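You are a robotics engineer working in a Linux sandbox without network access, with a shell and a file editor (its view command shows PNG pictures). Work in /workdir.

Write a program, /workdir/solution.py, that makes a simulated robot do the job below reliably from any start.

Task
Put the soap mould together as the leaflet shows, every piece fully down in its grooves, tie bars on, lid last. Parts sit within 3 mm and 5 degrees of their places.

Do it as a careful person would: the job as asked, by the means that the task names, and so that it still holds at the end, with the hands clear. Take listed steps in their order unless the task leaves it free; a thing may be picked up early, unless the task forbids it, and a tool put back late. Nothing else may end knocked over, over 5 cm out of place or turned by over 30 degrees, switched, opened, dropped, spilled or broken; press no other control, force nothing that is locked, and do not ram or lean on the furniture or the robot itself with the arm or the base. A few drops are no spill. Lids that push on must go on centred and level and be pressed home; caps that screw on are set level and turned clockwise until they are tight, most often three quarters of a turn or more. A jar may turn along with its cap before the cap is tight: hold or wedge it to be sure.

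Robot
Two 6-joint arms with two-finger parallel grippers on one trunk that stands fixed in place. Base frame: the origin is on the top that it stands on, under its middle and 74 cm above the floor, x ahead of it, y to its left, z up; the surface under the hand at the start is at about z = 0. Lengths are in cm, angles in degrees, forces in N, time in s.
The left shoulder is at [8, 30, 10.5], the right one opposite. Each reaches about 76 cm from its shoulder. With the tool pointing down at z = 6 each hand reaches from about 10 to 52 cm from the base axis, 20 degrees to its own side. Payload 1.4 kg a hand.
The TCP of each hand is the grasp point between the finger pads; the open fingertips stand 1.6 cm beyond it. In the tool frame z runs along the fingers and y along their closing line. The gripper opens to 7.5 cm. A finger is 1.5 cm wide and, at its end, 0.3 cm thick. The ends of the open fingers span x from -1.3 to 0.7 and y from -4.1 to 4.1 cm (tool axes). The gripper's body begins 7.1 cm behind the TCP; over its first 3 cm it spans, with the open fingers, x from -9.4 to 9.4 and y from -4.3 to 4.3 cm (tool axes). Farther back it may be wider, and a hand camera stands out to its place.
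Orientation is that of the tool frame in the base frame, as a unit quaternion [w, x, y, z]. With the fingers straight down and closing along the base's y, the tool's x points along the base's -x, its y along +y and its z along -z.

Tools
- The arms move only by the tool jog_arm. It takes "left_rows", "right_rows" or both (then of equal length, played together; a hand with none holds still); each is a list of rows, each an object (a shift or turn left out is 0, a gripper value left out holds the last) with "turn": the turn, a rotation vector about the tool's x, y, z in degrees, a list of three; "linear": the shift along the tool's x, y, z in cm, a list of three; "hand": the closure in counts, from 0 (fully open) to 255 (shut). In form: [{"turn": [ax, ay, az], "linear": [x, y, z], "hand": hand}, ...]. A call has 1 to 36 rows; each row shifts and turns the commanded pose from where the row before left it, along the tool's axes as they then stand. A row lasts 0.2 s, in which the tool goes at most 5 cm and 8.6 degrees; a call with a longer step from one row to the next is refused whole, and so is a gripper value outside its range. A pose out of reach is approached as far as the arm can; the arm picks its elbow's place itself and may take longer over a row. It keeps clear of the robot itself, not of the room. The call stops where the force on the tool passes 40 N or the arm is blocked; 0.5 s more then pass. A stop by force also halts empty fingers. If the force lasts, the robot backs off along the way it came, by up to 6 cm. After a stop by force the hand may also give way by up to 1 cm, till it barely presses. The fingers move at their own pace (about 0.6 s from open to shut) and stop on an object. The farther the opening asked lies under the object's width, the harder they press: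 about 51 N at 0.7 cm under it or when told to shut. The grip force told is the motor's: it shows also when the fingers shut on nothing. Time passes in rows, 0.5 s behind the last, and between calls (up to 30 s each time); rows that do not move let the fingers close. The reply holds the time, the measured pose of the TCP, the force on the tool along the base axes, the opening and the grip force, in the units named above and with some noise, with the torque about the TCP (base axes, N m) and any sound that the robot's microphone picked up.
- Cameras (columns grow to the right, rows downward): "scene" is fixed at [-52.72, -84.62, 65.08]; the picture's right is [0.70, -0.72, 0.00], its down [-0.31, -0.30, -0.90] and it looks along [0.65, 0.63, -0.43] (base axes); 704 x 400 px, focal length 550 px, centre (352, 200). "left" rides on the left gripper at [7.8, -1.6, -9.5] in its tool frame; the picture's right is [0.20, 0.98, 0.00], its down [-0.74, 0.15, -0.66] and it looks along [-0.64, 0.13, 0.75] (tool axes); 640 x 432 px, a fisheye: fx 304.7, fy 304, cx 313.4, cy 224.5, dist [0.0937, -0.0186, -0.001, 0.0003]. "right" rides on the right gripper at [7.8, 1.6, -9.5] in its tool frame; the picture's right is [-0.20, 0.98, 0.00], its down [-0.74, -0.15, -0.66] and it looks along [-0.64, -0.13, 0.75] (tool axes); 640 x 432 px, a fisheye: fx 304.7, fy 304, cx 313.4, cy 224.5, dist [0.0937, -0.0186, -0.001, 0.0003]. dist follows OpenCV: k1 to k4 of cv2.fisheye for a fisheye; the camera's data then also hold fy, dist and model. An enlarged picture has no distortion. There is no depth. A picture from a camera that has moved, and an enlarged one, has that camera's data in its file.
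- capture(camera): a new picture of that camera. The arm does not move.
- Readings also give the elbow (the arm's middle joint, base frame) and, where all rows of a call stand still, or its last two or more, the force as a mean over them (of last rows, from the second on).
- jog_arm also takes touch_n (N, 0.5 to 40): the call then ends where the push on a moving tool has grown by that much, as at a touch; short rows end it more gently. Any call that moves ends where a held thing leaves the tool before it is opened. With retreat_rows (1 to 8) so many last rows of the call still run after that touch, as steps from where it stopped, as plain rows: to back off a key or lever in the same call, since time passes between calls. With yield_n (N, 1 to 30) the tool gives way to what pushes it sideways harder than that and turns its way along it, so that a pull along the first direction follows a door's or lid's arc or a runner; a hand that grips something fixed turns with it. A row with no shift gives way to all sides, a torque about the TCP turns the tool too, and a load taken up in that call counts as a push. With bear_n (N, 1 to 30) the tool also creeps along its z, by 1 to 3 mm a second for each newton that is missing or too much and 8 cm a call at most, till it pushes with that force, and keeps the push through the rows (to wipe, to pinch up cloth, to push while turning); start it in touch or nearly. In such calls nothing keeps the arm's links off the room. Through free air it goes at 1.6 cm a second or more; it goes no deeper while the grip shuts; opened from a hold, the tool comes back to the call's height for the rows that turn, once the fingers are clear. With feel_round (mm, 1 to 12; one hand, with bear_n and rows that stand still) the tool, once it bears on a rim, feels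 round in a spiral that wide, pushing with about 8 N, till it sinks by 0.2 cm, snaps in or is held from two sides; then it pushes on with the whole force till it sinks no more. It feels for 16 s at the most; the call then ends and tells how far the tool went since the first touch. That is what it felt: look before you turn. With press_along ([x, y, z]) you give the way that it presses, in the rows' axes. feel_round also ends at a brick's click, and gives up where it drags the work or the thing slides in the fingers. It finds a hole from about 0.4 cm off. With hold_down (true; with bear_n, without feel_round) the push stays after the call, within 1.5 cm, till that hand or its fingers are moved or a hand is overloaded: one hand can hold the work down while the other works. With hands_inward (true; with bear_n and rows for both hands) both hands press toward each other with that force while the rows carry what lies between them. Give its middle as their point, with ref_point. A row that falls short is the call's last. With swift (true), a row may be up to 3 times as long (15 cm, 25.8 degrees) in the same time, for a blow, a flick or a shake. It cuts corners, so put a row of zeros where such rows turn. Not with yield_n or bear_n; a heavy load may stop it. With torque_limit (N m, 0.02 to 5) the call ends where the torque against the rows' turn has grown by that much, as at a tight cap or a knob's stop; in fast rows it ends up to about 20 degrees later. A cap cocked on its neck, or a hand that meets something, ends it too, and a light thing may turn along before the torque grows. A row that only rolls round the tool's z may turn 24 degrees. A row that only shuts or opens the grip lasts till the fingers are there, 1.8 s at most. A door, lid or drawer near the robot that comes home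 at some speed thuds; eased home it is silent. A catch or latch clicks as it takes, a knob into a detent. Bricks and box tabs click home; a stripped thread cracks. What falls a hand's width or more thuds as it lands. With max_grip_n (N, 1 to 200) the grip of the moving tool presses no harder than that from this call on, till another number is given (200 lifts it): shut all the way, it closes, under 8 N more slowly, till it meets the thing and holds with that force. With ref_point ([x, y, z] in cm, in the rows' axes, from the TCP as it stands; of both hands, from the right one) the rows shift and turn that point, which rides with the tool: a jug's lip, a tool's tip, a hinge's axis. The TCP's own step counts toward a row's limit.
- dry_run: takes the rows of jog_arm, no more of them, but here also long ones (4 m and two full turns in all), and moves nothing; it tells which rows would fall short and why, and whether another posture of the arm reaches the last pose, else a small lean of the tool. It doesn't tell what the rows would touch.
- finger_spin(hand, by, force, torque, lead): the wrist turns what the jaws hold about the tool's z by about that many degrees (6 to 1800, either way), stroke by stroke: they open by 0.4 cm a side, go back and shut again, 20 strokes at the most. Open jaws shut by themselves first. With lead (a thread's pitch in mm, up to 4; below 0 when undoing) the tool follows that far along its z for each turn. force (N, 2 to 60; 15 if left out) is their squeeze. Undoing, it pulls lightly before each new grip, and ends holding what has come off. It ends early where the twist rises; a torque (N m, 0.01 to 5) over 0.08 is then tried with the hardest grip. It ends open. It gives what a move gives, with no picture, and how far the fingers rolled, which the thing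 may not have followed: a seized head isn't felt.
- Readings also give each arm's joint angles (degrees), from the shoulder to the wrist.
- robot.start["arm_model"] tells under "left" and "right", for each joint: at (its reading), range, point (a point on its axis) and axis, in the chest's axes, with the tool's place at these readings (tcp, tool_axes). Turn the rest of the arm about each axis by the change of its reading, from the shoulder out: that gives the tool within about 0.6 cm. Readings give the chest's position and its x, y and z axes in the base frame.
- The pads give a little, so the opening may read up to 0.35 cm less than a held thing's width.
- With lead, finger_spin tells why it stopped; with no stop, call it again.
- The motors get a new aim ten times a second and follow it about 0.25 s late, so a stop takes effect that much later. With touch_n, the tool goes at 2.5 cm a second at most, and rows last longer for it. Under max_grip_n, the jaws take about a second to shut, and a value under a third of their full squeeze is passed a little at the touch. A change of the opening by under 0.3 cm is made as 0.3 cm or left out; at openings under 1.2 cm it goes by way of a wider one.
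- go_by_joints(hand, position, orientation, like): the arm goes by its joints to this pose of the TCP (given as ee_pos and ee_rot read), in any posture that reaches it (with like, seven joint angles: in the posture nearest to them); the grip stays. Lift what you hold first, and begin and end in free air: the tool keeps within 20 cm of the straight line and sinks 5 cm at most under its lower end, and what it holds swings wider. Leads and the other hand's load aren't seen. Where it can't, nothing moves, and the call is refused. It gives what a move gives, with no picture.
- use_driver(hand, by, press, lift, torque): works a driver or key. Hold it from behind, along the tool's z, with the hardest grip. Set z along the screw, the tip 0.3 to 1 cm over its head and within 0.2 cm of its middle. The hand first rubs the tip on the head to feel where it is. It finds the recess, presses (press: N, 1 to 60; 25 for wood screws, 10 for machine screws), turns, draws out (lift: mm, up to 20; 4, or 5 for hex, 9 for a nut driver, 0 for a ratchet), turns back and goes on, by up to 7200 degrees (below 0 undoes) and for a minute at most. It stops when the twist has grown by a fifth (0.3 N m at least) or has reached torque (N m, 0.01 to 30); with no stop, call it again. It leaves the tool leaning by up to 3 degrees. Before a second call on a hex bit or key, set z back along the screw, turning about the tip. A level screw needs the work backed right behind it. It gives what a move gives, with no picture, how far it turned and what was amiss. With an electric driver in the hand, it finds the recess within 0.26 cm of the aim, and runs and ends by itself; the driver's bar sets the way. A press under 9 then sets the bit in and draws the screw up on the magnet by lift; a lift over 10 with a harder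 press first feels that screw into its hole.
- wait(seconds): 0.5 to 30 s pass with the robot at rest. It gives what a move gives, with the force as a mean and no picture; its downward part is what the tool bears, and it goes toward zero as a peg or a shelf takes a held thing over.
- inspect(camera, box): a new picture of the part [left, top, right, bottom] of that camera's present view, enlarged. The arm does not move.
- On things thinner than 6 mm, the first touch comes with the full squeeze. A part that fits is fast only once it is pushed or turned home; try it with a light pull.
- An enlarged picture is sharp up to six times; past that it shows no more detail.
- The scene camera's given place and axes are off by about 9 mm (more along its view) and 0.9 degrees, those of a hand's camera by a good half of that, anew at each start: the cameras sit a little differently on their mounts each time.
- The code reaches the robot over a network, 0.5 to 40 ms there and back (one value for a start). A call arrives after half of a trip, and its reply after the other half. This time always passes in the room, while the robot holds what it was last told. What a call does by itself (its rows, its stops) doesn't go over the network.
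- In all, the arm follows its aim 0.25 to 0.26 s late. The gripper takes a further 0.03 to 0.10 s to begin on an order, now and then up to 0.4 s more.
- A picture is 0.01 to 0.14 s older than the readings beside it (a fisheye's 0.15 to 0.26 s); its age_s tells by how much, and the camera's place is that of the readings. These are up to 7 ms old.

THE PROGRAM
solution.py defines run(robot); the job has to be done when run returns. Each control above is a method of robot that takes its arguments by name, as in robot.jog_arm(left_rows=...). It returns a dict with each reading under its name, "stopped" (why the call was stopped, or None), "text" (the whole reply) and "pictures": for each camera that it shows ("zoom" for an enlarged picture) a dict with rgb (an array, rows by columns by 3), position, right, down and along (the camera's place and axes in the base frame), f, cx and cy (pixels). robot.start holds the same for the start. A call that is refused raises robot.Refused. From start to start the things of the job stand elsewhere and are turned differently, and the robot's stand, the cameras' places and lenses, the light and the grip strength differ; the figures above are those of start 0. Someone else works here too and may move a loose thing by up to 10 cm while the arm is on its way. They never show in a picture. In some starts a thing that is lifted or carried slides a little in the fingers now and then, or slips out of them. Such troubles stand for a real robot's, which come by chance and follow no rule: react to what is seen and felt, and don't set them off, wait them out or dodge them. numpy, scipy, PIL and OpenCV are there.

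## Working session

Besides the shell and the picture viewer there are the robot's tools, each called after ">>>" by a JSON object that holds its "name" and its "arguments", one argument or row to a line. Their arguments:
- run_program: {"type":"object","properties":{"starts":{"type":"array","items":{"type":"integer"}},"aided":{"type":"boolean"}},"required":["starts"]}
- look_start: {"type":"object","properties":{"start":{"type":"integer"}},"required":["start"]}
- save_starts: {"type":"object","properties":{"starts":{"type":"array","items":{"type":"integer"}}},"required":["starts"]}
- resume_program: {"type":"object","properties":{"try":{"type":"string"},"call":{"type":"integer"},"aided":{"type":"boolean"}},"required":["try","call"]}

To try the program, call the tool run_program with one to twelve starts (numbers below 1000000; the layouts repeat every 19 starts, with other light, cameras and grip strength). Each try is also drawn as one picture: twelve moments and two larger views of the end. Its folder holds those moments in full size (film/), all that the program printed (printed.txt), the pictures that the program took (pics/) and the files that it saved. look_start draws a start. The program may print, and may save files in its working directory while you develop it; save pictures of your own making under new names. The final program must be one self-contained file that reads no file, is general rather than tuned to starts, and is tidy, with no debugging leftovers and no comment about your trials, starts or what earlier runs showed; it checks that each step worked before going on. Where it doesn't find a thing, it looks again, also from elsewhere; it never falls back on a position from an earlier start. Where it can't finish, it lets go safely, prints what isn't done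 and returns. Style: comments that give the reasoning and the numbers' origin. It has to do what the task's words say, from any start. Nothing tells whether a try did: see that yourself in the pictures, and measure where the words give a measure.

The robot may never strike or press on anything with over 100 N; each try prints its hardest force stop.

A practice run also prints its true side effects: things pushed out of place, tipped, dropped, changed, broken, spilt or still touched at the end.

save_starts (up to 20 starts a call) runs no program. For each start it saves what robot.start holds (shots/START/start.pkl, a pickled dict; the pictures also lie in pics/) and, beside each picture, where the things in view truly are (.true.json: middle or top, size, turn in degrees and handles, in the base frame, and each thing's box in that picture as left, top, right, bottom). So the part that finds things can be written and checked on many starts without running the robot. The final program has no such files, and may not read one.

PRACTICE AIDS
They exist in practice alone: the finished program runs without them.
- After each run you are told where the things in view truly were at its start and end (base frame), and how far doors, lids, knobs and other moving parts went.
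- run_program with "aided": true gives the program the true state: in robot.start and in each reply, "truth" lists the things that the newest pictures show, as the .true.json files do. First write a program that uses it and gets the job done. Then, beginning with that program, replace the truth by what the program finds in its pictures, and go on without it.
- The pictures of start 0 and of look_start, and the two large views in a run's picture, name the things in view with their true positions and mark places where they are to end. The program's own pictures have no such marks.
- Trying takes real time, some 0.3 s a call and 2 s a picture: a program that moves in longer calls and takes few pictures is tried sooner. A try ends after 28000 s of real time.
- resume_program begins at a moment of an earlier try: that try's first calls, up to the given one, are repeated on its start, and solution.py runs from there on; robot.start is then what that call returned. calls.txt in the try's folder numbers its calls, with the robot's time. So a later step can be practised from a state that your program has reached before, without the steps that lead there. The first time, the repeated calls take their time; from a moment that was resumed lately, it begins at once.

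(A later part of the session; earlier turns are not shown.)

```bash
cd /workdir; ls dev /tmp/*.py | head -80; cat dev/tools.py; cat src/b_shapes.py | head -60; cat src/i_take.py
```

```text
/tmp/a.py
/tmp/cases.py
/tmp/cp.py
/tmp/e.py
/tmp/e1.py
/tmp/e2.py
/tmp/e3.py
/tmp/e4.py
/tmp/final.py
/tmp/p.py
/tmp/t.py
/tmp/t1.py
/tmp/t2.py
/tmp/t5.py
/tmp/t6.py
/tmp/tg2.py
/tmp/todo.py
/tmp/xr.py

dev:
b2.sh
back.py
base0.py
bench.py
bench2.py
calib.pkl
calib.py
calib2.py
cam.py
cases.py
cases_a.pkl
cases_b.pkl
col.py
col2.py
d.json
dims.py
dims2.py
drag.py
e.py
e1.py
e2.py
e3.py
e4.py
e5.py
ed.py
es.py
es2.py
fin.py
fing.py
gather.py
harness.py
hc.py
held.py
held2.py
ih.py
j1.py
j2.py
j3.py
jl.py
kin.py
lag.py
lay.py
lib.py
mk.sh
mm.py
mo.py
moves.py
notes.py
nv.py
pins.py
planes.py
raw.py
rch.py
reach.py
reach2.py
rect.py
replay.py
rs.py
sc.py
sl.py
np.set_printoptions(precision=2,suppress=True,linewidth=200)
def overlay(fit,i=0,scale=2):
    e=fit.edges[i]; miss,w=fit.found[i]
    im=cv2.resize(np.ascontiguousarray(e.picture.rgb[...,::-1]),None,fx=scale,fy=scale,interpolation=cv2.INTER_CUBIC)
    px=e.picture.project(e.in_camera(*fit.poses(e.picture))[0])
    for p,m,ww in zip(px,miss,w):
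        c=(0,255,0) if ww>0.12 else (0,0,255)
        cv2.circle(im,tuple(np.round(((p+.5)*scale-.5)*16).astype(int).tolist()),16+(scale>1.5)*4,c,-1,cv2.LINE_AA,4)
    return im
def truth_pose(o):
    n=o['name']; yaw=o['yaw']+(90 if n in('divider','end board','tie bar') or 'board' in n else 0)
    return shift(o['centre'][0],o['centre'][1],o['foot_top_z'][0])@turn(z=yaw)
def tw(T):
    t=to_twist(T); t[3:]/=DEG; return t
SHAPES={'soap mould base':base_shape(),'grooved side':side_shape(),'mould lid':lid_shape(),'end board':plain(END_SIZE,'beech'),'divider':plain(DIVIDER_SIZE,'white',bevel=.06),'tie bar':plain(TIE_SIZE,'red',bevel=.08),'soap mould dividers board':rack_shape(),'soap mould sides board':stand_shape()}
def snapshot(job):
    w=job.world; nodes=[None,job.left,job.right,job.left.camera,job.right.camera]+w.things
    ix=lambda t:[i for i,n in enumerate(nodes) if n is t][0]
    return dict(state=w.state.copy(),cover=w.cover.copy(),things=[(ix(t.parent),t.rest) for t in nodes[3:]],
      hands=[dict({k:np.copy(getattr(h,k)) for k in('reading','command','joints','motors','load','lead','trail','force')},opening=h.opening,gripped=h.gripped,width=h.width,held=ix(h.held)) for h in nodes[1:3]])
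def restore(job,S):
    w=job.world; nodes=[None,job.left,job.right,job.left.camera,job.right.camera]+w.things
    w.state=S['state'].copy(); w.cover=S['cover'].copy()
    for t,(p,r) in zip(nodes[3:],S['things']): t.parent,t.rest=nodes[p],r
    for h,d in zip(nodes[1:3],S['hands']):
        for k,v in d.items(): setattr(h,k,nodes[v] if k=='held' else np.copy(v) if isinstance(v,np.ndarray) else v)
def DEBUG(l): pass
# ---------------------------------------------------------------- the parts
# Sizes in cm, measured on enlarged pictures of the kit. Every part has its origin in the middle
# of its underside, x along its length, y through its thickness and z up.

BASE_SIZE = (37.0, 15.0, 2.6)
SIDE_SIZE = (33.0, 1.4, 7.3)
END_SIZE = (9.6, 0.975, 6.0)
DIVIDER_SIZE = (9.6, 0.35, 5.45)
TIE_SIZE = (12.8, 2.2, 1.5)
LID_SIZE, PLUG_SIZE = (27.8, 11.3, 1.0), (25.7, 8.1, 0.4)  # the plug under the lid goes into the mould
PLAY = 0.1  # a groove is this much wider and longer than its side
GROOVE_Y, GROOVE_FLOOR = 4.95, 1.2
SLOT_DEPTH, SLOT_PITCH, END_X = 0.6, 4.414, 13.535
END_SLOT, DIVIDER_SLOT = 1.1, 0.5
PIN_X, PIN_WIDTH, PIN_TOP = 15.3, 0.8, 9.2
MOULD_TOP = BASE_SIZE[2] + END_SIZE[2]
KNOB_WIDTH, KNOB_TOP = 3.0, 4.0
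BOARD_TOP, HOLDER_TOP = 1.4, 3.0  # the two blue boards, and the wooden holders on them
RACK_X, RACK_Y, STAND_Y = 4.6 * np.arange(7) - 13.6, 5.0, (4.5, 10.0)  # the holders' slots
HOLDER_PLAY = 0.15

# Colours of upward faces as the hand cameras show them; only their differences are used.
PAINT = dict(table=(128, 118, 103), beech=(142, 110, 76), pine=(170, 147, 105), white=(208, 210, 212),
             red=(165, 77, 76), blue=(73, 98, 117), walnut=(87, 65, 51), grip=(58, 58, 58))
WALL, NOOK = -0.35, -1.0  # log brightness of an upright face, and of a face inside a groove


def taper(low, high, z, paint, nooks=(), shaded=True):
    """A piece between two rectangles (x limits, y limits) at the heights z. nooks names its
    faces inside grooves: 0 to 5 for -x, +x, -y, +y, -z, +z."""
    corners = [[[(sorted(r[0])[i], sorted(r[1])[j], h) for r, h in zip((low, high), z)]
                for j in (0, 1)] for i in (0, 1)]
    return corners, np.log(PAINT[paint]), NOOK * np.isin(range(6), nooks), shaded and paint != 'grip'


def block(x, y, z, paint, nooks=(), shaded=True):
    return taper((x, y), (x, y), z, paint, nooks, shaded)


def around(middle, width):
    return middle - width / 2, middle + width / 2


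class Shape:
    """A part as a union of six-faced pieces, with points along its outer edges. Round details
    are given as rough pieces (lumps), which hide things but have no edges to fit. glare is how much
    brighter or darker than expected the light may make a face."""

    def __init__(self, pieces, lumps=(), bevel=0.03, glare=0.25):
        corners, self.paints, self.nooks, self.shaded = map(np.array, zip(*pieces, *lumps))
        self.solid, self.bevel, self.glare = len(pieces), bevel, glare
        self.tips = corners.reshape(-1, 3)
        self.bounds = np.array([self.tips.min(0), self.tips.max(0)])
        body = corners[:max(self.solid, 1)].reshape(-1, 3)  # the bounds without the lumps
        self.body = np.array([body.min(0), body.max(0)])
        self.corners = np.stack(np.meshgrid(*self.body.T), -1).reshape(-1, 3)
        self.middle, self.size = self.body.mean(0), np.ptp(self.body, axis=0)
        faces = np.concatenate([np.moveaxis(corners, 1 + axis, 1) for axis in range(3)], 1)
        middles = faces.mean((2, 3))
        self.normals = unit(np.cross(faces[:, :, 1, 1] - faces[:, :, 0, 0], faces[:, :, 1, 0] - faces[:, :, 0, 1]))
# ---------------------------------------------------------------- taking and letting go

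MEETING = np.array([33.0, 0.0, 25.0])  # 40 cm from both arms' feet, and half a gripper's width over the pins
TIP = 1.6  # from the tool's centre to the fingers' ends
SIDE_GRASP = shift(z=5.8) @ aimed(18)


def plate_grasp(plate):
    """Leaning well, so that the camera sees both lower corners and the wrist reaches over the mould."""
    return shift(z=plate.shape.size[2] - 1.6) @ aimed(33)


def over(thing, grasp, opening, height):
    """The tool's pose so high over a grasp. Open fingers come down along the faces that they are to pinch."""
    across = thing.pose[:3, np.abs(grasp[:3, 1]).argmax()] * (opening > 0)
    return pose(p=height * unit(UP - across[2] * across)) @ thing.pose @ grasp


def top_face(part):
    """The middle of the face of a lying part that is uppermost, in the part's axes."""
    lie = max((turn(x=angle) for angle in (0, 90, 180, 270)), key=lambda lie: (part.pose @ lie)[2, 2])
    return shift(*part.shape.middle) @ lie @ shift(z=np.abs(lie[:3, 2]) @ part.shape.size / 2)


def lean_of(part):
    """How far a thin part has fallen over: 0 when it stands, 90 degrees either way when it lies."""
    return np.arcsin(np.clip(part.pose[2, 1], -1, 1)) / DEG


class Handling(Scene):
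    """Gets parts into the fingers, however they lie. A grasp is the tool's pose in a part's axes."""

    def approach(self, hand, thing, grasp, opening, boards=()):
        """Brings the open fingers round a thing in stages. False if it is no longer where it was. As its
        long edges hardly show a move along them, that one of the boards which holds it has to agree too."""
        def errors(height, tool):
            return to_twist(inv(over(thing, grasp, opening, height)) @ tool) / spread(0.35, 0.15, 0.3, 1.2, 1.5, 1.2)
        self.fly(hand, self.raised(hand, over(thing, grasp, opening, 8)), opening)
        for height, pace in ((8, 2), (3.8, 2), (0, 1)):
            goal = over(thing, grasp, opening, height)
            self.go(hand, goal, pace=pace)
            if hand.pose[2, 3] > goal[2, 3] + 2 or hand.force[2] > FRICTION:  # far out, friction explains 1.5 cm
                return False
            hand.trim()
            if thing.parent is None:
                thing.loosen(spread(0.15, 0.15, 0.03, 0.3, 0.3, 0.7))
            fit = hand.look()
            if thing not in fit.traced or height and not fit.confirms(thing):
                return False
            if height == 8 and thing.parent in boards and thing.parent not in fit.traced:
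                return False
            # The fingers have to be in line before they pass the thing's top.
            if height < 8 and not hand.steer(lambda tool: errors(height, tool) / (2 if height else 1), 3):
                return False
        return hand.pose[2, 3] < goal[2, 3] + 1

    def width(self, part, grasp):
        return KNOB_WIDTH if part is self.lid else part.shape.size[np.abs(grasp[:3, 1]).argmax()]

    def close(self, hand, width, force=200):
        """Shuts the fingers, and tells whether they hold something this wide; the pads give by 1 mm."""
        hand.grip(0, max_grip_n=force)
        return abs(hand.opening - width + 0.1) < min(0.3, width / 2)

    def withdraw(self, hand, spare, away=6 * UP):
        """Opens the fingers by so much, and draws them away."""
        hand.held = None
        hand.relax()
        hand.grip(min(hand.opening + spare, FULL_OPENING))
        self.go(hand, pose(p=away) @ hand.pose)

    def pinch(self, hand, part, grasp, spare, boards):
        """Tries to close the fingers on a part. By its edges, their ends go down on what it lies on."""
        width, edges = self.width(part, grasp), part in self.thin and abs(grasp[2, 1]) > 0.7
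        way = [grasp] if edges else []
        if width + 0.5 > FULL_OPENING:
            # They span a side with 2 mm to spare: one draws up to its edge, and the other swings down about that one.
            rolled = grasp @ shift(0, width / 2, TIP) @ turn(x=13) @ shift(0, -width / 2, -TIP)
            grasp, way = rolled @ shift(y=0.8), [rolled @ shift(y=-0.8), grasp @ shift(y=-1.1)]
        if not self.approach(hand, part, grasp, min(width + spare, FULL_OPENING), boards):
            return False
        if way:
            self.go(hand, *[part.pose @ tool for tool in way], shift(z=-0.9) @ part.pose @ way[-1], pace=0.3)
        return self.close(hand, width, 15 if edges and part in self.dividers else 200)  # a divider is not to buckle

    def hold(self, hand, part):
        """Takes note that the fingers have a part. The pads square it up; along them it stays where it was."""
        local = inv(hand.pose) @ part.pose
        if part is not self.lid:
            across = max([*local[:3, :3].T, *-local[:3, :3].T], key=lambda axis: axis[1])
            local = pose(rot(np.cross(across, (0, 1, 0)))) @ local
        local[1, 3] -= apply(local, part.shape.middle)[1]
        if part in self.dividers + self.ends and local[2, 2] > 0:  # a plate has no top or bottom
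            local = local @ shift(z=part.shape.size[2]) @ turn(x=180)
        sure = part.parent in (self.stand, self.rack, self.base) or part in self.ties
        part.put(hand, local, np.zeros(6))
        part.loosen(spread(0.15, 0.08, 0.15, 0.7, 1.0, 0.7) if sure else self.play_in_hand(part) / 2)
        hand.held, hand.width, hand.gripped = part, hand.opening, local
        self.handled.add(part)

    def take(self, hand, parts, choose, spare):
        """Lifts one of some alike parts, with the grasp that choose(part) finds. One that has fallen waits
        for those that stand, as that makes room round it. If none can be gripped, a loose one is moved."""
        for attempt in range(10):
            parts = sorted(parts, key=lambda part: part.parent is None)
            part = next((part for part in parts if part.known and choose(part) is not None), parts[-1])
            if not part.known or part.parent is None and not attempt:
                self.find_again(hand, part)
            grasp = choose(part)
            if grasp is not None:
                if self.pinch(hand, part, grasp, spare, () if attempt else (self.stand, self.rack)):
                    break
            elif part.parent is None:
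                if part not in self.thin or not 12 < abs(lean_of(part)) < 58:
                    self.nudge(hand, part)
                elif self.hook(hand, part):
                    break
            if hand.squeeze > 5:
                self.withdraw(hand, 1.5)
            self.find_again(hand, part if attempt or part.parent in (None, self.base) else part.parent)
        else:
            raise Trouble(f'the {part.name} could not be gripped')
        # What stands in a slot is drawn straight out of it.
        stood, holder = part.pose, part.parent
        self.hold(hand, part)
        below = stood @ inv(part.local) if holder else hand.pose
        self.go(hand, shift(z=6.5 if holder is self.base else 2.5) @ below, pace=0.8)
        self.rise(hand, inward=3 * (holder is self.rack))
        self.inspect(hand)

    def inspect(self, hand):
        picture = hand.capture()
        self.look_in_hand(hand, hand, picture)
        hand.look(picture=picture)

    def release(self, hand, spare, away=6 * UP):
        """Lets go of the held part where it is."""
        hand.held.put(None, hand.held.pose, spread(0.3, 0.3, 0.3, 2, 2, 2))
        self.withdraw(hand, spare, away)

    def put_back(self, hand, roll):
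        """Sets the held part down at its home the way up that it is, but rolled by so much to either side."""
        part = hand.held
        board, home = self.homes[part]
        way_up = pose(nearest_rotation(np.rint(inv(upright(part.pose)) @ part.pose)[:3, :3]))
        lies = [flip @ turn(x=sign * roll) @ way_up for sign in (-1, 1) for flip in (STILL, HALF_TURN)]
        places = [board.pose @ home @ shift(*-apply(lie, part.shape.middle)[:2])
                  @ shift(z=-apply(lie, part.shape.corners)[:, 2].min()) @ lie for lie in lies]
        place = min(places, key=lambda place: hand.solve(place @ inv(part.local), margin=5)[1])
        self.fly(hand, shift(z=3) @ place @ inv(part.local))
        self.inspect(hand)
        self.go(hand, *[shift(z=z) @ place @ inv(part.local) for z in (2.5, -0.3)], pace=0.5)
        self.release(hand, 1.2, -6 * hand.pose[:3, 2])

    def delivers(self, hand, grasp, places, margin=2.0):
        """Whether the hand can lower a part that it holds so into one of these places."""
        return any(hand.reaches(place @ grasp, shift(z=4) @ place @ grasp, margin=margin) for place in places)

    def best_grasp(self, hand, part, grasps, spare, places=(), pinches=True):
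        """The first of these grasps with room for the hand to come down and to shut, that reaches the part
        and one of its places, or None."""
        def fits(grasp, room):
            width = pinches * self.width(part, grasp)
            opening = min(width + spare, FULL_OPENING)
            heights = 0, 2, 8, SKY + 2 - (part.pose @ grasp)[2, 3]
            tools = [over(part, grasp, opening, height) for height in heights]
            stages = [(tool, opening) for tool in tools[:3]] + [(tools[0], width), (tools[0], (width + opening) / 2)]
            # Over the rack's far end the wrist is at its limit: it leans by a degree more for each cm of height.
            slacks = 0.05 + np.add(heights, 2) / 3 * (part in self.thin)
            return (all(hand.room(*stage, [part]) > room for stage in stages)
                    and all(hand.solve(tool, margin=3)[1] < slack for tool, slack in zip(tools, slacks))
                    and (not places or self.delivers(hand, grasp, places, 5.0))
                    and (part.parent is not None or self.off_wall(hand, tools[0]))
                    and hand.clear(tools[0]))
        return next((grasp for room in (0.25, 0.05) for grasp in grasps if fits(grasp, room)), None)

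    # ---- parts that lie where the fingers have no room

    def touch(self, hand, part, touches, opening):
        """Comes to the first of these poses on a part that has room, and returns it; None if the part has moved."""
        touch = self.best_grasp(hand, part, touches, opening, pinches=False)
        if touch is None:
            raise Trouble(f'the {part.name} lies where the hand cannot take it')
        return touch if self.approach(hand, part, touch, opening) else None

    def nudge(self, hand, part):
        """Draws a lying part 3 cm with the lowest corner of the shut fingers: away from what is
        in the way, and to easier reach."""
        top = part.pose @ top_face(part)
        outline = apply(part.pose, part.shape.points[::10]) + 0.3 * UP
        ways = np.array([turn(z=heading(top) + angle)[:3, 0] for angle in range(0, 360, 30)])
        runs = np.cumprod([[self.world.room(outline + length * way, [part]) > -0.2 for length in np.arange(0.5, 5.1, 0.5)]
                           for way in ways], axis=1).sum(1) / 2
        out = (top[:3, 3] - hand.points[0]) * (1, 1, 0)
        wish = runs @ ways / len(ways) + (32 * unit(out) - out) / 15
        runs[top[1, 3] + 4.5 * ways[:, 1] > self.wall - 10] = 0
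        way = ways[np.argmax(ways @ wish + runs)]
        # The fingers come down behind the middle, so that it doesn't tip, or ahead of the lid's knob.
        start = inv(part.pose) @ pose(p=top[:3, 3] + (4.2 if part is self.lid else -0.4) * way + 0.6 * UP)
        bearing = np.arctan2(out[1], out[0]) / DEG
        touch = self.touch(hand, part, [start @ turn(z=bearing + aside) @ aimed(lean) @ shift(-0.7, 0, -TIP)
                                        for lean in (20, 5, 35) for aside in (0, 45, -45, 90, -90)], 0)
        if touch is not None:
            # They are led 9 mm under its top, which the soft arm turns into about 3 N. It lags by a third of the way.
            self.go(hand, *[pose(p=length * way - 1.5 * UP) @ part.pose @ touch for length in (0, 4.5)], pace=0.3)
            self.withdraw(hand, 0)
            part.put(None, pose(p=2.5 * way) @ part.pose, np.zeros(6))

    def hook(self, hand, part):
        """Tries to grip a leaning part that leaves no room for a finger under it. One pad presses on
        its top, led 2 cm too far, and draws it up till that finger drops behind it."""
        lean, (_, thick, height) = lean_of(part), part.shape.size
        # The hand is rolled the other way by half of the lean, so that the pad faces the top.
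        start = shift(z=height + 0.6) @ turn(x=-1.5 * lean) @ shift(y=np.sign(lean) * (thick / 2 + 1))
        touch = self.touch(hand, part, [start @ shift(z=z) @ pose(grasp[:3, :3]) @ shift(-0.7, 0, -TIP)
                                        for z in (0, 0.3) for grasp in self.usual_grasps(hand, part)], thick + 2)
        if touch is None:
            return False
        for share in np.linspace(0, 0.9, 7):
            top = apply(turn(x=-share * lean), (height - 2) * UP)
            goal = part.pose @ pose(p=top - (height + 0.6) * UP) @ touch
            self.go(hand, goal, pace=0.3)
            if share > 0.5 and gap(hand.pose, goal)[0] < 1:  # nothing holds the finger back any more
                break
        part.put(None, part.pose @ turn(x=-0.8 * lean), np.zeros(6))
        return self.close(hand, thick)

    # ---- sides and plates

    def usual_grasps(self, hand, part):
        """A plate is taken from whichever end is easier. A side has to keep the way that it faced in the stand."""
        if part in self.sides:
            board, home = self.homes[part]
            return [turn(z=180 * ((board.pose @ home)[0, 0] < 0)) @ SIDE_GRASP]
        return sorted((flip @ plate_grasp(part) for flip in (STILL, HALF_TURN)),
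                      key=lambda grasp: hand.strain(upright(part.pose) @ grasp))

    def take_thin(self, hand, parts, spare):
        """Gets a side or a plate into its usual grasp; a shallower one has to do where something is in the
        way. A part that lies is taken by its long edges first."""
        def choose(part):
            grasps = [shift(z=z) @ grasp for z in (0, 0.7, 1.4, 2) for grasp in self.usual_grasps(hand, part)]
            if abs(lean_of(part)) > 58:
                grasps = [top_face(part) @ flip @ shift(along, 0, 0.4 - part.shape.size[1]) @ aimed(lean) @ shift(z=-TIP)
                          for lean in (0, 10, -10, 20, -20, 35, -35) for along in (-2.5, -3.9, 0, 2.5, 3.9)
                          for flip in (STILL, HALF_TURN)]
            return self.best_grasp(hand, part, grasps, spare)
        self.take(hand, parts, choose, spare)
        if by_edges(hand.held):
            self.turn_in_hand(hand, hand.held)

    def turn_in_hand(self, hand, part):
        """The other hand holds a part by one end, while this one changes from its edges to its faces."""
        helper = self.other(hand)
        # A plate is so short that it has to be the end away from this hand's camera.
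        ends = sorted((STILL, HALF_TURN), key=lambda end: (inv(part.local @ end) @ shift(z=-9))[0, 3])
        ends = ends if part in self.sides else ends[:1]
        borrowed = [end @ shift(*part.shape.middle) @ shift(0.417 * part.shape.size[0]) @ HALF_TURN @ aimed(90) @ flip
                    for end in ends for flip in (STILL, HALF_TURN)]
        # A plate may be taken either way up; the fingers keep 15 mm from the helper's.
        plates = [way @ flip @ shift(-0.7) @ plate_grasp(part) for flip in (STILL, HALF_TURN)
                  for way in (STILL, shift(z=part.shape.size[2]) @ turn(x=180))]
        self.pass_over(hand, helper, borrowed)
        self.pass_over(helper, hand, self.usual_grasps(hand, part) if part in self.sides else
                       [grasp for grasp in plates if grasp[0, 3] * inv(part.local)[0, 3] < 0])

    def pass_over(self, giver, taker, grasps):
        """Passes the held part to the other hand, in the turn and with the grasp that strain both arms least."""
        part, given = giver.held, inv(giver.held.local)
        options = []
        for grasp, yaw, roll, pitch in product(grasps, range(0, 360, 15), range(0, 360, 30), (-25, 0, 25)):
            turned = turn(z=yaw) @ turn(y=pitch) @ turn(x=roll)
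            place = pose(p=MEETING - apply(turned, (given + grasp)[:3, 3] / 2)) @ turned
            corners, tools = apply(place, part.shape.corners), [(giver, place @ given), (taker, place @ grasp)]
            if (corners[:, 0].max() < LEAFLET_X and corners[:, 2].min() > SKY + 2
                    and all(tool[:3, 2] @ unit(MEETING - hand.points[0] - 30 * UP) > 0.3 for hand, tool in tools)):
                tools.append((taker, place @ grasp @ shift(z=-9)))
                options.append((sum(hand.strain(tool) for hand, tool in tools), place, grasp))
        for strain, place, grasp in sorted(options, key=lambda option: option[0]):
            swing = np.linspace(taker.joints, taker.solve(place @ grasp @ shift(z=-9))[0], 15)
            swept = np.vstack([apply(inv(place) @ taker.chain(joints)[0], [*BODY, TIP * UP]) for joints in swing])
            if strain < 50 and part.shape.distance(swept).min() > 3:
                break
        else:
            raise Trouble(f'the hands cannot meet at the {part.name}')
        self.fly(giver, place @ given)
        self.inspect(giver)
        self.fly(taker, part.pose @ grasp @ shift(z=-9), 4.5)
        for back in (4, 0):
            taker.trim()
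            taker.look()
            self.go(taker, part.pose @ grasp @ shift(z=-back), pace=1)
        if not self.close(taker, part.shape.size[1]):
            self.withdraw(taker, 3, -9 * taker.pose[:3, 2])
            raise Trouble(f'the {part.name} could not be passed from hand to hand')
        self.hold(taker, part)
        self.withdraw(giver, 3, -8 * giver.pose[:3, 2])
        self.park(giver)
        self.inspect(taker)
```

```bash
cd /workdir; python3 - <<'EOF'
import cv2,numpy as np
d='runs/050_start213/pics/'
def L(n): 
    im=cv2.imread(d+n); return cv2.resize(im,(640,int(im.shape[0]*640/im.shape[1])))
r1=np.hstack([L('261_right.png'),L('264_right.png'),L('270_right.png')])
r2=np.hstack([L('277_right.png'),L('287_right.png'),L('289_right.png')])
r3=np.hstack([L('271_zoom.png'),L('278_zoom.png'),L('290_zoom.png')])
cv2.imwrite('/tmp/m.jpg',np.vstack([r1,r2,r3]))
EOF
```

```text
(no output)
```

View /tmp/m.jpg

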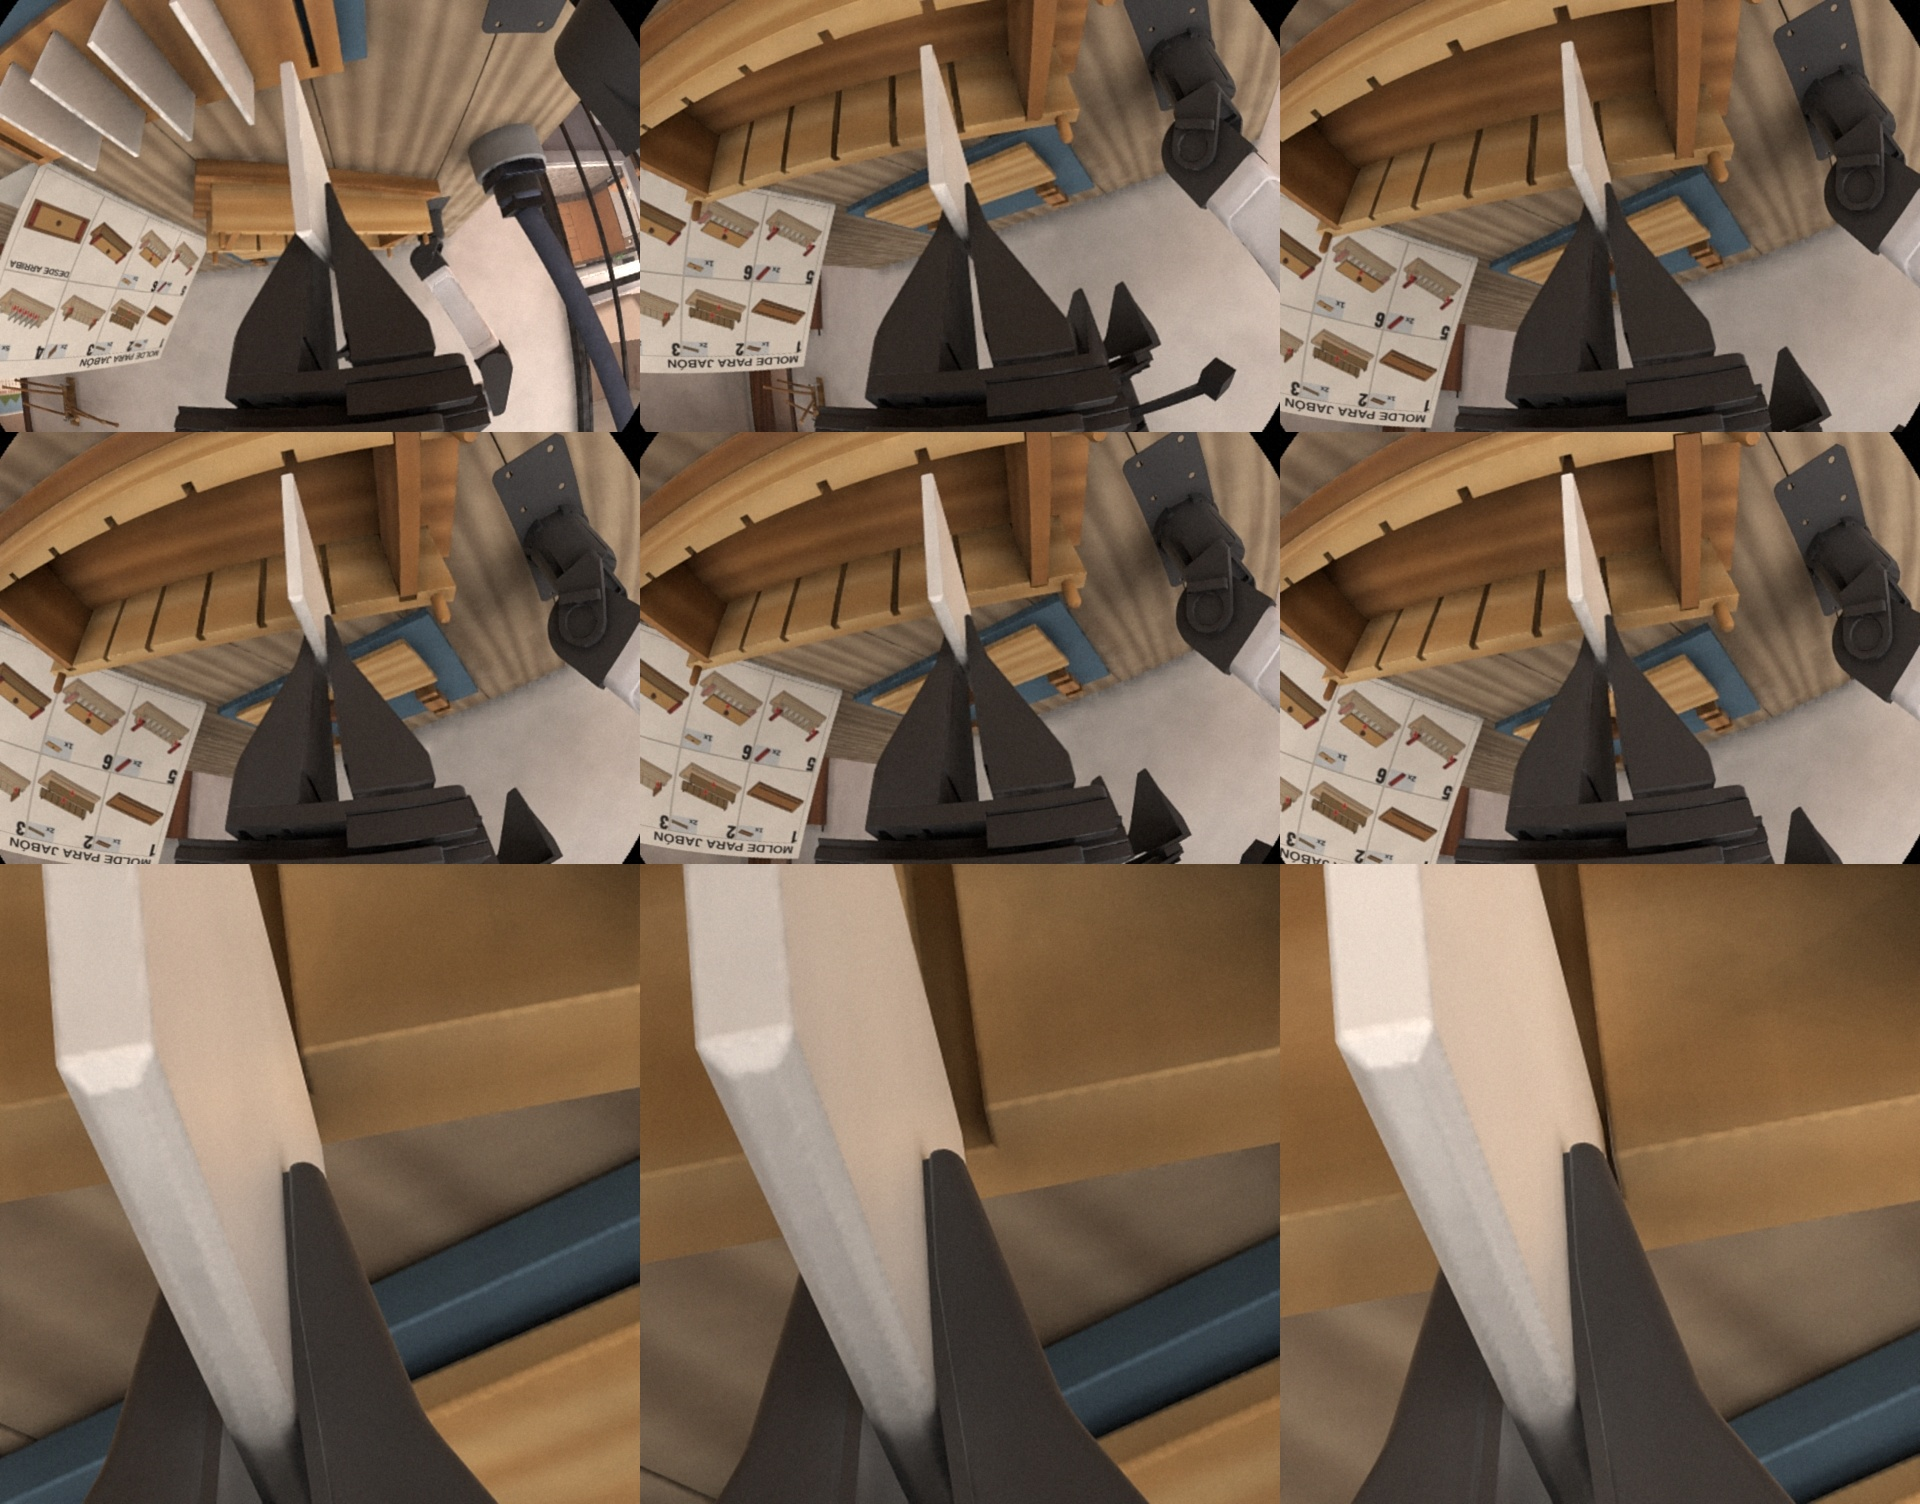

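```bash
cd /workdir; cat dev/lib.py; cat src/c_vision.py src/d_world.py
```

```text
import glob,pickle,sys,os,json,time
for f in sorted(glob.glob('/workdir/src/[a-y]_*.py')): exec(compile(open(f).read(),f,'exec'))
exec(open('/workdir/dev/tools.py').read())
def montage(ims,cols,out='/workdir/pics/m.png'):
    h=max(i.shape[0] for i in ims); w=max(i.shape[1] for i in ims); L=[]
    for i in ims:
        c=np.zeros((h,w,3),np.uint8); c[:i.shape[0],:i.shape[1]]=i; L.append(c)
    while len(L)%cols: L.append(np.zeros((h,w,3),np.uint8))
    cv2.imwrite(out,np.vstack([np.hstack(L[r:r+cols]) for r in range(0,len(L),cols)]))
class Fake:
    def __init__(s,start): s.start=start
sys.path.insert(0,'/workdir/dev')
from replay import Replay
def opened(run):
    R=Replay(run); job=Job(Fake(R.start)); S=pickle.load(open(R.dir+'/snaps.pkl','rb'))
    def at(n):
        restore(job,S[n]); side=R.L[n][1]['camera']; return getattr(job,side),Picture(R.reply(n)['pictures'][side])
    return R,job,S,at
def scatter(panels,cols,w=420,h=320,out='/workdir/pics/m.png'):
    ims=[]
    for title,x,y,c,lim in panels:
        im=np.full((h,w,3),255,np.uint8); x=np.asarray(x,float); y=np.asarray(y,float)
        x0,x1,y0,y1=lim if lim else (x.min(),x.max()+1e-9,y.min(),y.max()+1e-9)
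        X=lambda v:int((v-x0)/(x1-x0)*(w-40)+35); Y=lambda v:int(h-20-(v-y0)/(y1-y0)*(h-40))
        for v in np.linspace(x0,x1,5): cv2.line(im,(X(v),20),(X(v),h-20),(215,215,215)); cv2.putText(im,'%.3g'%v,(X(v)-12,h-6),0,.35,(0,0,0))
        for v in np.linspace(y0,y1,5): cv2.line(im,(35,Y(v)),(w,Y(v)),(215,215,215)); cv2.putText(im,'%.3g'%v,(0,Y(v)+3),0,.35,(0,0,0))
        C=[(200,0,0),(0,0,220),(0,150,0),(150,150,150),(200,0,200),(0,160,200)]
        for a,b,k in zip(x,y,c if c is not None else [0]*len(x)):
            if np.isfinite(a+b): cv2.circle(im,(X(np.clip(a,x0,x1)),Y(np.clip(b,y0,y1))),1,C[int(k)%6],-1)
        cv2.putText(im,title,(40,14),0,.45,(0,0,0)); ims.append(im)
    montage(ims,cols,out)
# ---------------------------------------------------------------- pictures and their edges

class Picture:
    """One picture with its lens. offset is where it was taken from, seen from the camera's present place."""

    def __init__(self, data):
        self.f = np.array([data['f'], data.get('fy', data['f'])])
        self.centre = np.array([data['cx'], data['cy']]) - (0.5 if 'dist' in data else 0.1)
        self.bend = np.r_[np.asarray(data['dist'])[::-1], 1.0] if data.get('model') == 'fisheye' else None
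        self.rgb = np.ascontiguousarray(data['rgb'])
        self.size = np.array(self.rgb.shape[1::-1])
        self.smooth = cv2.GaussianBlur(self.rgb.astype(np.float32), (0, 0), 0.7)
        self.offset = np.eye(4)

    def project(self, p):
        """Pixels of points in the camera's frame."""
        if self.bend is None:
            return p[..., :2] / np.maximum(p[..., 2:], 1e-3) * self.f + self.centre
        radius = np.hypot(p[..., 0], p[..., 1]) + 1e-12
        angle = np.arctan2(radius, p[..., 2])
        angle = angle * np.polyval(self.bend, np.minimum(angle, 1.4) ** 2)
        return p[..., :2] * (angle / radius)[..., None] * self.f + self.centre

    def rays(self, pixels):
        flat = (pixels - self.centre) / self.f
        if self.bend is None:
            return unit(np.concatenate([flat, np.ones_like(flat[..., :1])], -1))
        radius = angle = np.linalg.norm(flat, axis=-1, keepdims=True) + 1e-12
        for _ in range(6):
            angle = radius / np.polyval(self.bend, angle ** 2)
        return np.concatenate([flat / radius * np.sin(angle), np.cos(angle)], -1)

    def shows(self, pixels, border=4):
        inside = ((pixels > border) & (pixels < self.size - 1 - border)).all(-1)
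        if self.bend is not None:  # the fisheye's corners are black beyond this radius
            inside &= np.linalg.norm(pixels - self.centre, axis=-1) < 345 - border
        return inside

    def colours(self, pixels):
        return cv2.remap(self.smooth, pixels.astype(np.float32), None, cv2.INTER_LINEAR,
                         borderMode=cv2.BORDER_REPLICATE)


# Brightness, and two hues that count more: shadows change the first and hardly the others.
CONTRAST = np.array([[1 / 3, 1 / 3, 1 / 3], [1.5, -1.5, 0], [0, 1.5, -1.5]])
PLANES = 1000  # more than any shape has; a surface's label is its thing's number times this, plus its plane


def trace(things, poses, eye, rays):
    """What rays from the eye meet first: distance, the surface's label (0: table, -1: lump) and colour."""
    reach = np.where(rays[:, 2] < -1e-6, -eye[2] / np.minimum(rays[:, 2], -1e-6), 1e4)
    label, tone = np.zeros(len(rays), int), np.tile(np.log(PAINT['table']), (len(rays), 1))
    for k, (thing, where) in enumerate(zip(things, poses)):
        shape, R = thing.shape, where[:3, :3]
        t, piece, face = shape.cast((eye - where[:3, 3]) @ R, rays @ R)
        hit = t < reach
        piece, face = piece[hit], face[hit]
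        reach[hit], tone[hit] = t[hit], shape.tones(piece, face, R[2])
        label[hit] = np.where(piece < shape.solid, (k + 1) * PLANES + shape.planes[piece, face], -1)
    return reach, label, tone


class Edges:
    """Points on the edges that a picture should show, with the evidence for an edge at each pixel
    along their normals. Things that are not traced only hide others."""

    def __init__(self, picture, camera, poses, things, traced, reach, spacing):
        self.picture, self.reach = picture, reach
        rows = np.vstack([np.zeros((0, 8))] + [self.outline(thing.shape, k, inv(camera) @ poses[k], spacing)
                                               for k, thing in enumerate(things) if thing in traced])
        self.owner, self.edge, self.local = rows[:, 0].astype(int), rows[:, 1].astype(int), rows[:, 2:5]
        self.lengthwise = np.abs(rows[:, 5]) > 0.7
        seen, turned = self.in_camera(camera, poses)
        self.pixel = picture.project(seen)
        tangent = unit(picture.project(seen + 0.01 * np.einsum('nij,nj->ni', turned, rows[:, 5:])) - self.pixel)
        self.normal = tangent[:, ::-1] * [1, -1]

        # Keep edges that nothing hides and that have a plain surface on either hand:
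        # a neighbour within 2.5 pixels would pull the measurement aside.
        probes = self.pixel + np.array([-2.5, -0.4, 0.4, 2.5])[:, None, None] * self.normal
        rays = np.vstack([picture.rays(probes).reshape(-1, 3), unit(seen)]) @ camera[:3, :3].T
        far, label, tone = (a.reshape(5, len(seen), *a.shape[1:]) for a in trace(things, poses, camera[:3, 3], rays))
        rounding = 2 * np.array([t.shape.bevel for t in things])[self.owner] + 0.12
        self.glare = np.array([t.shape.glare for t in things])[self.owner]
        self.step = (tone[3] - tone[0]) @ CONTRAST.T
        keep = far[4] > np.linalg.norm(seen, axis=1) - rounding
        keep &= (label[:4] >= 0).all(0) & (label[0] != label[3])
        # A fallen end board lies on its own kind of wood, and shows only by the light that it catches.
        fallen = np.array([t.parent is None for t in things])[self.owner] & (self.glare > 0.5)
        keep &= fallen | (np.linalg.norm(self.step, axis=1) > 0.15)
        keep &= ((label[1:3] == label[0]) | (label[1:3] == label[3])).all(0)
        for name in ('owner', 'edge', 'local', 'lengthwise', 'pixel', 'normal', 'glare', 'step'):
            setattr(self, name, getattr(self, name)[keep])
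        self.measure()

    def outline(self, shape, index, in_camera, spacing):
        """Edge points of one thing, evenly spaced in the picture."""
        sight = inv(in_camera)[:3, 3] - shape.points
        front1, front2 = (sight * shape.face1).sum(1) > 0, (sight * shape.face2).sum(1) > 0
        k = np.flatnonzero(front1 | front2)
        seen = apply(in_camera, shape.points[k])
        pixel = self.picture.project(seen)
        inside = self.picture.shows(pixel) & (seen[:, 2] > 1)
        k, pixel = k[inside], pixel[inside]
        # Short edges get their points closer together, as they alone tell where a thin part ends.
        steps = np.linalg.norm(np.diff(pixel, axis=0, prepend=pixel[:1]), axis=1)
        steps = np.minimum(steps * np.where(shape.short[k], 3, 1), spacing)
        k = k[np.diff(np.cumsum(steps) // spacing, prepend=0) > 0]
        # Edges are rounded: an outline lies where the line of sight grazes the rounding.
        corner = shape.face1[k] + shape.face2[k]
        graze = unit(np.cross(sight[k], shape.along[k]))
        graze *= np.sign((graze * corner).sum(1, keepdims=True))
        out = np.where((front1 & front2)[k, None], unit(corner), graze)
        return np.c_[np.full(len(k), index), shape.edge[k], shape.points[k] + shape.bevel * (out - corner), shape.along[k]]

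    def measure(self):
        """Scores each place along the normals by how well the colours change the expected way."""
        count, reach = len(self.pixel), self.reach
        self.score, self.peaks = np.zeros((count, 2 * reach + 1)), np.full((count, 2 * reach + 1), np.inf)
        if not count:
            return
        across = np.arange(-reach - 2, reach + 3)[:, None] * self.normal[:, None]
        tangent = (self.normal[:, ::-1] * [1, -1])[:, None]
        strip = np.mean([self.picture.colours(self.pixel[:, None] + across + s * tangent) for s in (-1.5, 0, 1.5)], 0)
        level = cv2.blur(strip, (5, 1)) + 8.0
        slope = strip[:, 2:] - strip[:, :-2]
        change = (slope / level[:, 1:-1]) @ CONTRAST.T
        size = np.linalg.norm(change, axis=2) + 1e-9
        expected = unit(self.step + np.array([-1, 1])[:, None, None] * self.glare[:, None] * (1, 0, 0))
        agreement = (change * expected[:, :, None]).sum(3).max(0) / size
        strength = size * np.clip(agreement + 0.3, 0, 1)
        self.score = (strength ** 2 / (strength ** 2 + 0.12 ** 2))[:, 1:-1]
        # The edge's place is where the plain (not the relative) change peaks: that has no bias to the dark.
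        plain_size = np.linalg.norm((slope / level.mean(1, keepdims=True)) @ CONTRAST.T, axis=2)
        before, here, after = plain_size[:, :-2], plain_size[:, 1:-1], plain_size[:, 2:]
        peak = (here > before) & (here >= after) & (self.score > 0.15)
        fraction = 0.5 * (after - before) / np.maximum(2 * here - before - after, 1e-9)
        # Blur spreads light into the dark: an edge shows 0.22 pixels aside for each factor e of contrast.
        light = np.log(strip.mean(2) + 5.0)
        bleed = 0.22 * (light[:, :-4] - light[:, 4:])
        self.peaks = np.where(peak, np.arange(-reach, reach + 1) + fraction - bleed, np.inf)

    def in_camera(self, camera, poses):
        """The points in the camera's frame, and the rotations of their things into it."""
        T = (inv(camera) @ np.array(poses))[self.owner]
        return np.einsum('nij,nj->ni', T[:, :3, :3], self.local) + T[:, :3, 3], T[:, :3, :3]

    def offsets(self, camera, poses):
        """How far the points have moved along their normals, and the slope of that by the twists
        of the camera and of each thing."""
        seen, turned = self.in_camera(camera, poses)
        pixel = self.picture.project(seen)
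        slope = np.stack([((self.picture.project(seen + 1e-4 * e) - pixel) * self.normal).sum(1)
                          for e in np.eye(3)], 1) / 1e-4
        by_twist = np.zeros((len(seen), len(poses) + 1, 6))
        by_twist[:, 0] = -np.c_[slope, np.cross(seen, slope)] @ carry(inv(self.picture.offset))
        own = np.einsum('ni,nij->nj', slope, turned)
        by_twist[np.arange(len(seen)), self.owner + 1] = np.c_[own, np.cross(self.local, own)]
        return ((pixel - self.pixel) * self.normal).sum(1), by_twist.reshape(len(seen), 6 * len(poses) + 6)

    def match(self, moved, width):
        """Distance to the likeliest edge near each point, and that match's weight."""
        miss = self.peaks - moved[:, None]
        weight = self.score * np.maximum(0, 1 - (miss / width) ** 2) ** 2
        best, n = weight.argmax(1), np.arange(len(moved))
        return np.where(weight[n, best] > 0, miss[n, best], 0), weight[n, best]


# ---------------------------------------------------------------- what is known of the scene
# The arms truly lie degrees away from their readings, while the grooves leave half a millimetre.
# So one Kalman filter holds the errors of the arms and cameras together with the poses of all
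# things, and every picture improves all of them.

class World:
    def __init__(self):
        self.state, self.cover, self.things = np.zeros(0), np.zeros((0, 0)), []

    def reserve(self, doubt):
        """Adds unknown numbers with these standard deviations, and tells where they stand."""
        self.state = np.r_[self.state, np.zeros(len(doubt))]
        self.cover = block_diag(self.cover, np.diag(np.square(doubt)))
        return slice(len(self.state) - len(doubt), len(self.state))

    def loosen(self, at, doubt, keep=1.0):
        """Keeps this share of what is known of some numbers, and adds new doubt."""
        self.state[at] *= keep
        self.cover[at] *= keep
        self.cover[:, at] *= keep
        self.cover[at, at] += np.diag(np.square(doubt))

    def known(self):
        return [thing for thing in self.things if thing.known]

    def distances(self, points, apart=()):
        """How far each of these points is from the things, but for the hands and those named."""
        return np.min([np.full(len(points), np.inf)] + [
            thing.shape.distance(apply(inv(thing.pose), points)) for thing in self.known()
            if thing.paint != 'grip' and thing not in apart], axis=0)

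    def room(self, points, apart=()):
        return self.distances(points, apart).min()


class Thing:
    """A shape that lies on the table (parent None) or rides on a hand or on another thing."""

    def __init__(self, world, name, shape=None, paint=None):
        self.world, self.name, self.shape, self.paint = world, name, shape, paint
        self.at, self.parent, self.rest = world.reserve(np.zeros(6)), None, None
        if shape is not None:
            world.things.append(self)

    def put(self, parent, local, doubt):
        """Starts afresh from this pose on the parent; doubt is in the thing's own axes."""
        self.parent, self.rest = parent, local
        self.world.loosen(self.at, doubt, keep=0)

    def loosen(self, doubt):
        self.world.loosen(self.at, doubt)

    def forget(self):
        self.put(None, None, np.zeros(6))

    def mark(self):
        """A shapeless thing that stays where this one is now, and shares its errors."""
        mark = Thing(self.world, 'mark')
        mark.put(None, self.pose, np.zeros(6))
        link = np.eye(len(self.world.state))
        link[mark.at] = self.slope()
        self.world.cover = link @ self.world.cover @ link.T
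        return mark

    @property
    def known(self):
        return self.rest is not None and (not isinstance(self.parent, Thing) or self.parent.known)

    def family(self):
        """This thing and those that ride on it."""
        return [thing for thing in self.world.things if thing is self or thing.parent is self]

    @property
    def local(self):
        return self.rest @ from_twist(self.world.state[self.at])

    @property
    def pose(self):
        return self.local if self.parent is None else self.parent.pose @ self.local

    def slope(self):
        """How the pose's twist depends on the filter's numbers."""
        slope = np.zeros((6, len(self.world.state)))
        if self.parent is not None:
            slope = carry(inv(self.local)) @ self.parent.slope()
        slope[:, self.at] += np.eye(6)
        return slope


def stood(camera, picture, things):
    """The poses of a camera and of things when a picture was taken. What rides on its hand went with it."""
    then = camera.pose @ picture.offset
    return then, [then @ inv(camera.local) @ thing.local if thing.parent is camera.parent else thing.pose
                  for thing in things]


class Fit:
    """Changes the world's numbers till the edges of the traced things lie on those in one camera's
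    pictures. It has to end with accept or with undo."""

    def __init__(self, world, camera, pictures, traced):
        self.world, self.camera, self.pictures, self.traced = world, camera, pictures, traced
        self.things, self.before = world.known(), world.state.copy()
        # The free directions, scaled so that each has a doubt of one.
        slope = np.vstack([camera.slope()] + [t.slope() * (t in traced) for t in self.things])
        sizes, axes = np.linalg.eigh(slope @ world.cover @ slope.T)
        sizes, axes = np.sqrt(sizes[sizes > 1e-10]), axes[:, sizes > 1e-10]
        self.to_twists, self.to_state = axes * sizes, world.cover @ slope.T @ axes / sizes
        self.step, self.width = np.zeros(len(sizes)), 0.0  # width: over how many pixels it was searched

    def move(self, step):
        self.step = self.step + step
        self.world.state = self.before + self.to_state @ self.step

    def poses(self, picture):
        return stood(self.camera, picture, self.things)

    def search(self, scale=1.0, pixels=40.0, tries=1500):
        """A wide search: poses are drawn from the doubts (scaled, and limited to so many pixels each),
        and again round the best, while the evidence is blurred less and less."""
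        reach = 60
        edges = [Edges(p, *self.poses(p), self.things, self.traced, reach, 12.0) for p in self.pictures]
        evidence = np.vstack([e.score for e in edges])
        if len(evidence) < 10:
            return self
        slope = np.vstack([e.offsets(*self.poses(e.picture))[1] for e in edges]) @ self.to_twists
        _, sizes, axes = np.linalg.svd(slope / np.sqrt(len(slope)), full_matrices=False)
        scale = np.minimum(scale, pixels / np.maximum(sizes[:9], 1e-9))
        self.width = np.linalg.norm(scale * sizes[:9])
        if self.width < 1.5:  # the refining reaches that far by itself
            return self
        axes = axes[:9]
        slope, start = slope @ axes.T, axes @ self.step
        random, rows = np.random.default_rng(0), np.arange(len(slope))[:, None]
        mean, cover = np.zeros(len(axes)), np.diag(scale ** 2)
        for blur in np.geomspace(np.clip(self.width / 2.5, 1.5, 10), 1.0, 8):
            offsets = np.arange(-int(2.5 * blur), int(2.5 * blur) + 1)
            padded = np.pad(evidence, ((0, 0), (len(offsets) // 2 + 1,) * 2))
            score = np.max([padded[:, i:i + 2 * reach + 3] * np.exp(-0.5 * (o / blur) ** 2)
                            for i, o in enumerate(offsets)], 0)
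            steps = mean + random.standard_normal((tries, len(mean))) @ np.linalg.cholesky(cover).T
            at = np.clip(np.rint(slope @ steps.T) + reach + 1, 0, 2 * reach + 2).astype(int)
            total = 60 * score[rows, at].mean(0) - 0.1 * np.square((steps + start) / scale).sum(1)
            best = steps[np.argsort(-total)[:tries // 20]]
            mean, cover = best.mean(0), 0.8 * np.cov(best.T) + 0.2 * cover
        self.move(mean @ axes)
        return self

    def refine(self, widths=(6.0, 3.0, 1.8)):
        """Gauss-Newton steps towards the nearest edges; far ones lose their say as the width shrinks."""
        zooms = [np.sqrt(p.f[0] / self.pictures[0].f[0]) for p in self.pictures]
        for width in widths:
            self.edges = [Edges(p, *self.poses(p), self.things, self.traced, int(width * z + 3), 6.0 * z)
                          for p, z in zip(self.pictures, zooms)]
            for _ in range(4):
                self.information, pull, self.found = np.eye(len(self.step)), -self.step, []
                for edges, zoom in zip(self.edges, zooms):
                    moved, slope = edges.offsets(*self.poses(edges.picture))
                    slope = slope @ self.to_twists
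                    miss, weight = edges.match(moved, width * zoom)
                    self.found.append((miss, weight))
                    # Points on one edge share its error, so a long edge counts less than its length.
                    _, group, sizes = np.unique(edges.owner * PLANES + edges.edge, return_inverse=True,
                                                return_counts=True)
                    weight = weight / (1 + sizes[group] / 8) / (0.2 * width * zoom) ** 2
                    self.information += slope.T @ (weight[:, None] * slope)
                    pull = pull + slope.T @ (weight * miss)
                self.move(np.linalg.solve(self.information, pull))
        return self

    def explore(self):
        """Searches and refines. A search sees edges only across their first places, so a wide one (over
        8 pixels) is begun again, by turns from chance places and from the best so far. One that
        leaves much unexplained is begun again with more doubt."""
        def result():
            share, count = self.support()
            return count * (share - 0.5) - 0.3 * self.step @ self.step, self.step

        def best():
            return max(results, key=lambda result: result[0])[1]
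        self.search().refine()
        if self.width > 8:
            results, random = [result()], np.random.default_rng(0)
            for k in range(6):
                self.move((best() if k % 2 else random.standard_normal(len(self.step))) - self.step)
                self.search().refine()
                results.append(result())
            self.move(best() - self.step)
            self.refine((3.0, 1.8))
        elif self.support()[0] < 0.6 and self.traced:
            share, step = self.support()[0], self.step
            self.move(-step)
            if self.search(2.5).refine().support()[0] < share:
                self.move(step - self.step)
                self.refine((3.0, 1.8))
        return self

    def hits(self, things):
        """For these things' expected edge points: whether each was found, and whether its edge runs lengthwise."""
        wanted = [k for k, thing in enumerate(self.things) if not things or thing in things]
        return np.hstack([np.array([weight > 0.12, edges.lengthwise])[:, np.isin(edges.owner, wanted)]
                          for edges, (_, weight) in zip(self.edges, self.found)])

    def support(self, *things):
        """The share of these things' expected edge points that was found, and how many were expected."""
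        found = self.hits(things)[0]
        return found.sum() / max(len(found), 1), len(found)

    def belief(self, thing):
        """A thing's support, of which chance gives about 0.1; with few points it tends to 0.5. A loose
        thing that was moved along itself keeps its lengthwise edges, so its others are judged apart."""
        found, lengthwise = self.hits([thing])
        groups = (lengthwise, ~lengthwise) if thing.parent is None else (lengthwise | True,)
        return min((found[group].sum() + 2) / (group.sum() + 4) for group in groups)

    def confirms(self, thing):
        """Whether the pictures show enough of a thing where it is thought to be."""
        return self.support(thing)[1] >= 15 and self.belief(thing) >= 0.38

    def accept(self):
        gain = np.eye(len(self.step)) - np.linalg.inv(self.information)
        cover = self.world.cover - self.to_state @ gain @ self.to_state.T
        self.world.cover = (cover + cover.T) / 2

    def undo(self):
        self.world.state = self.before.copy()
```

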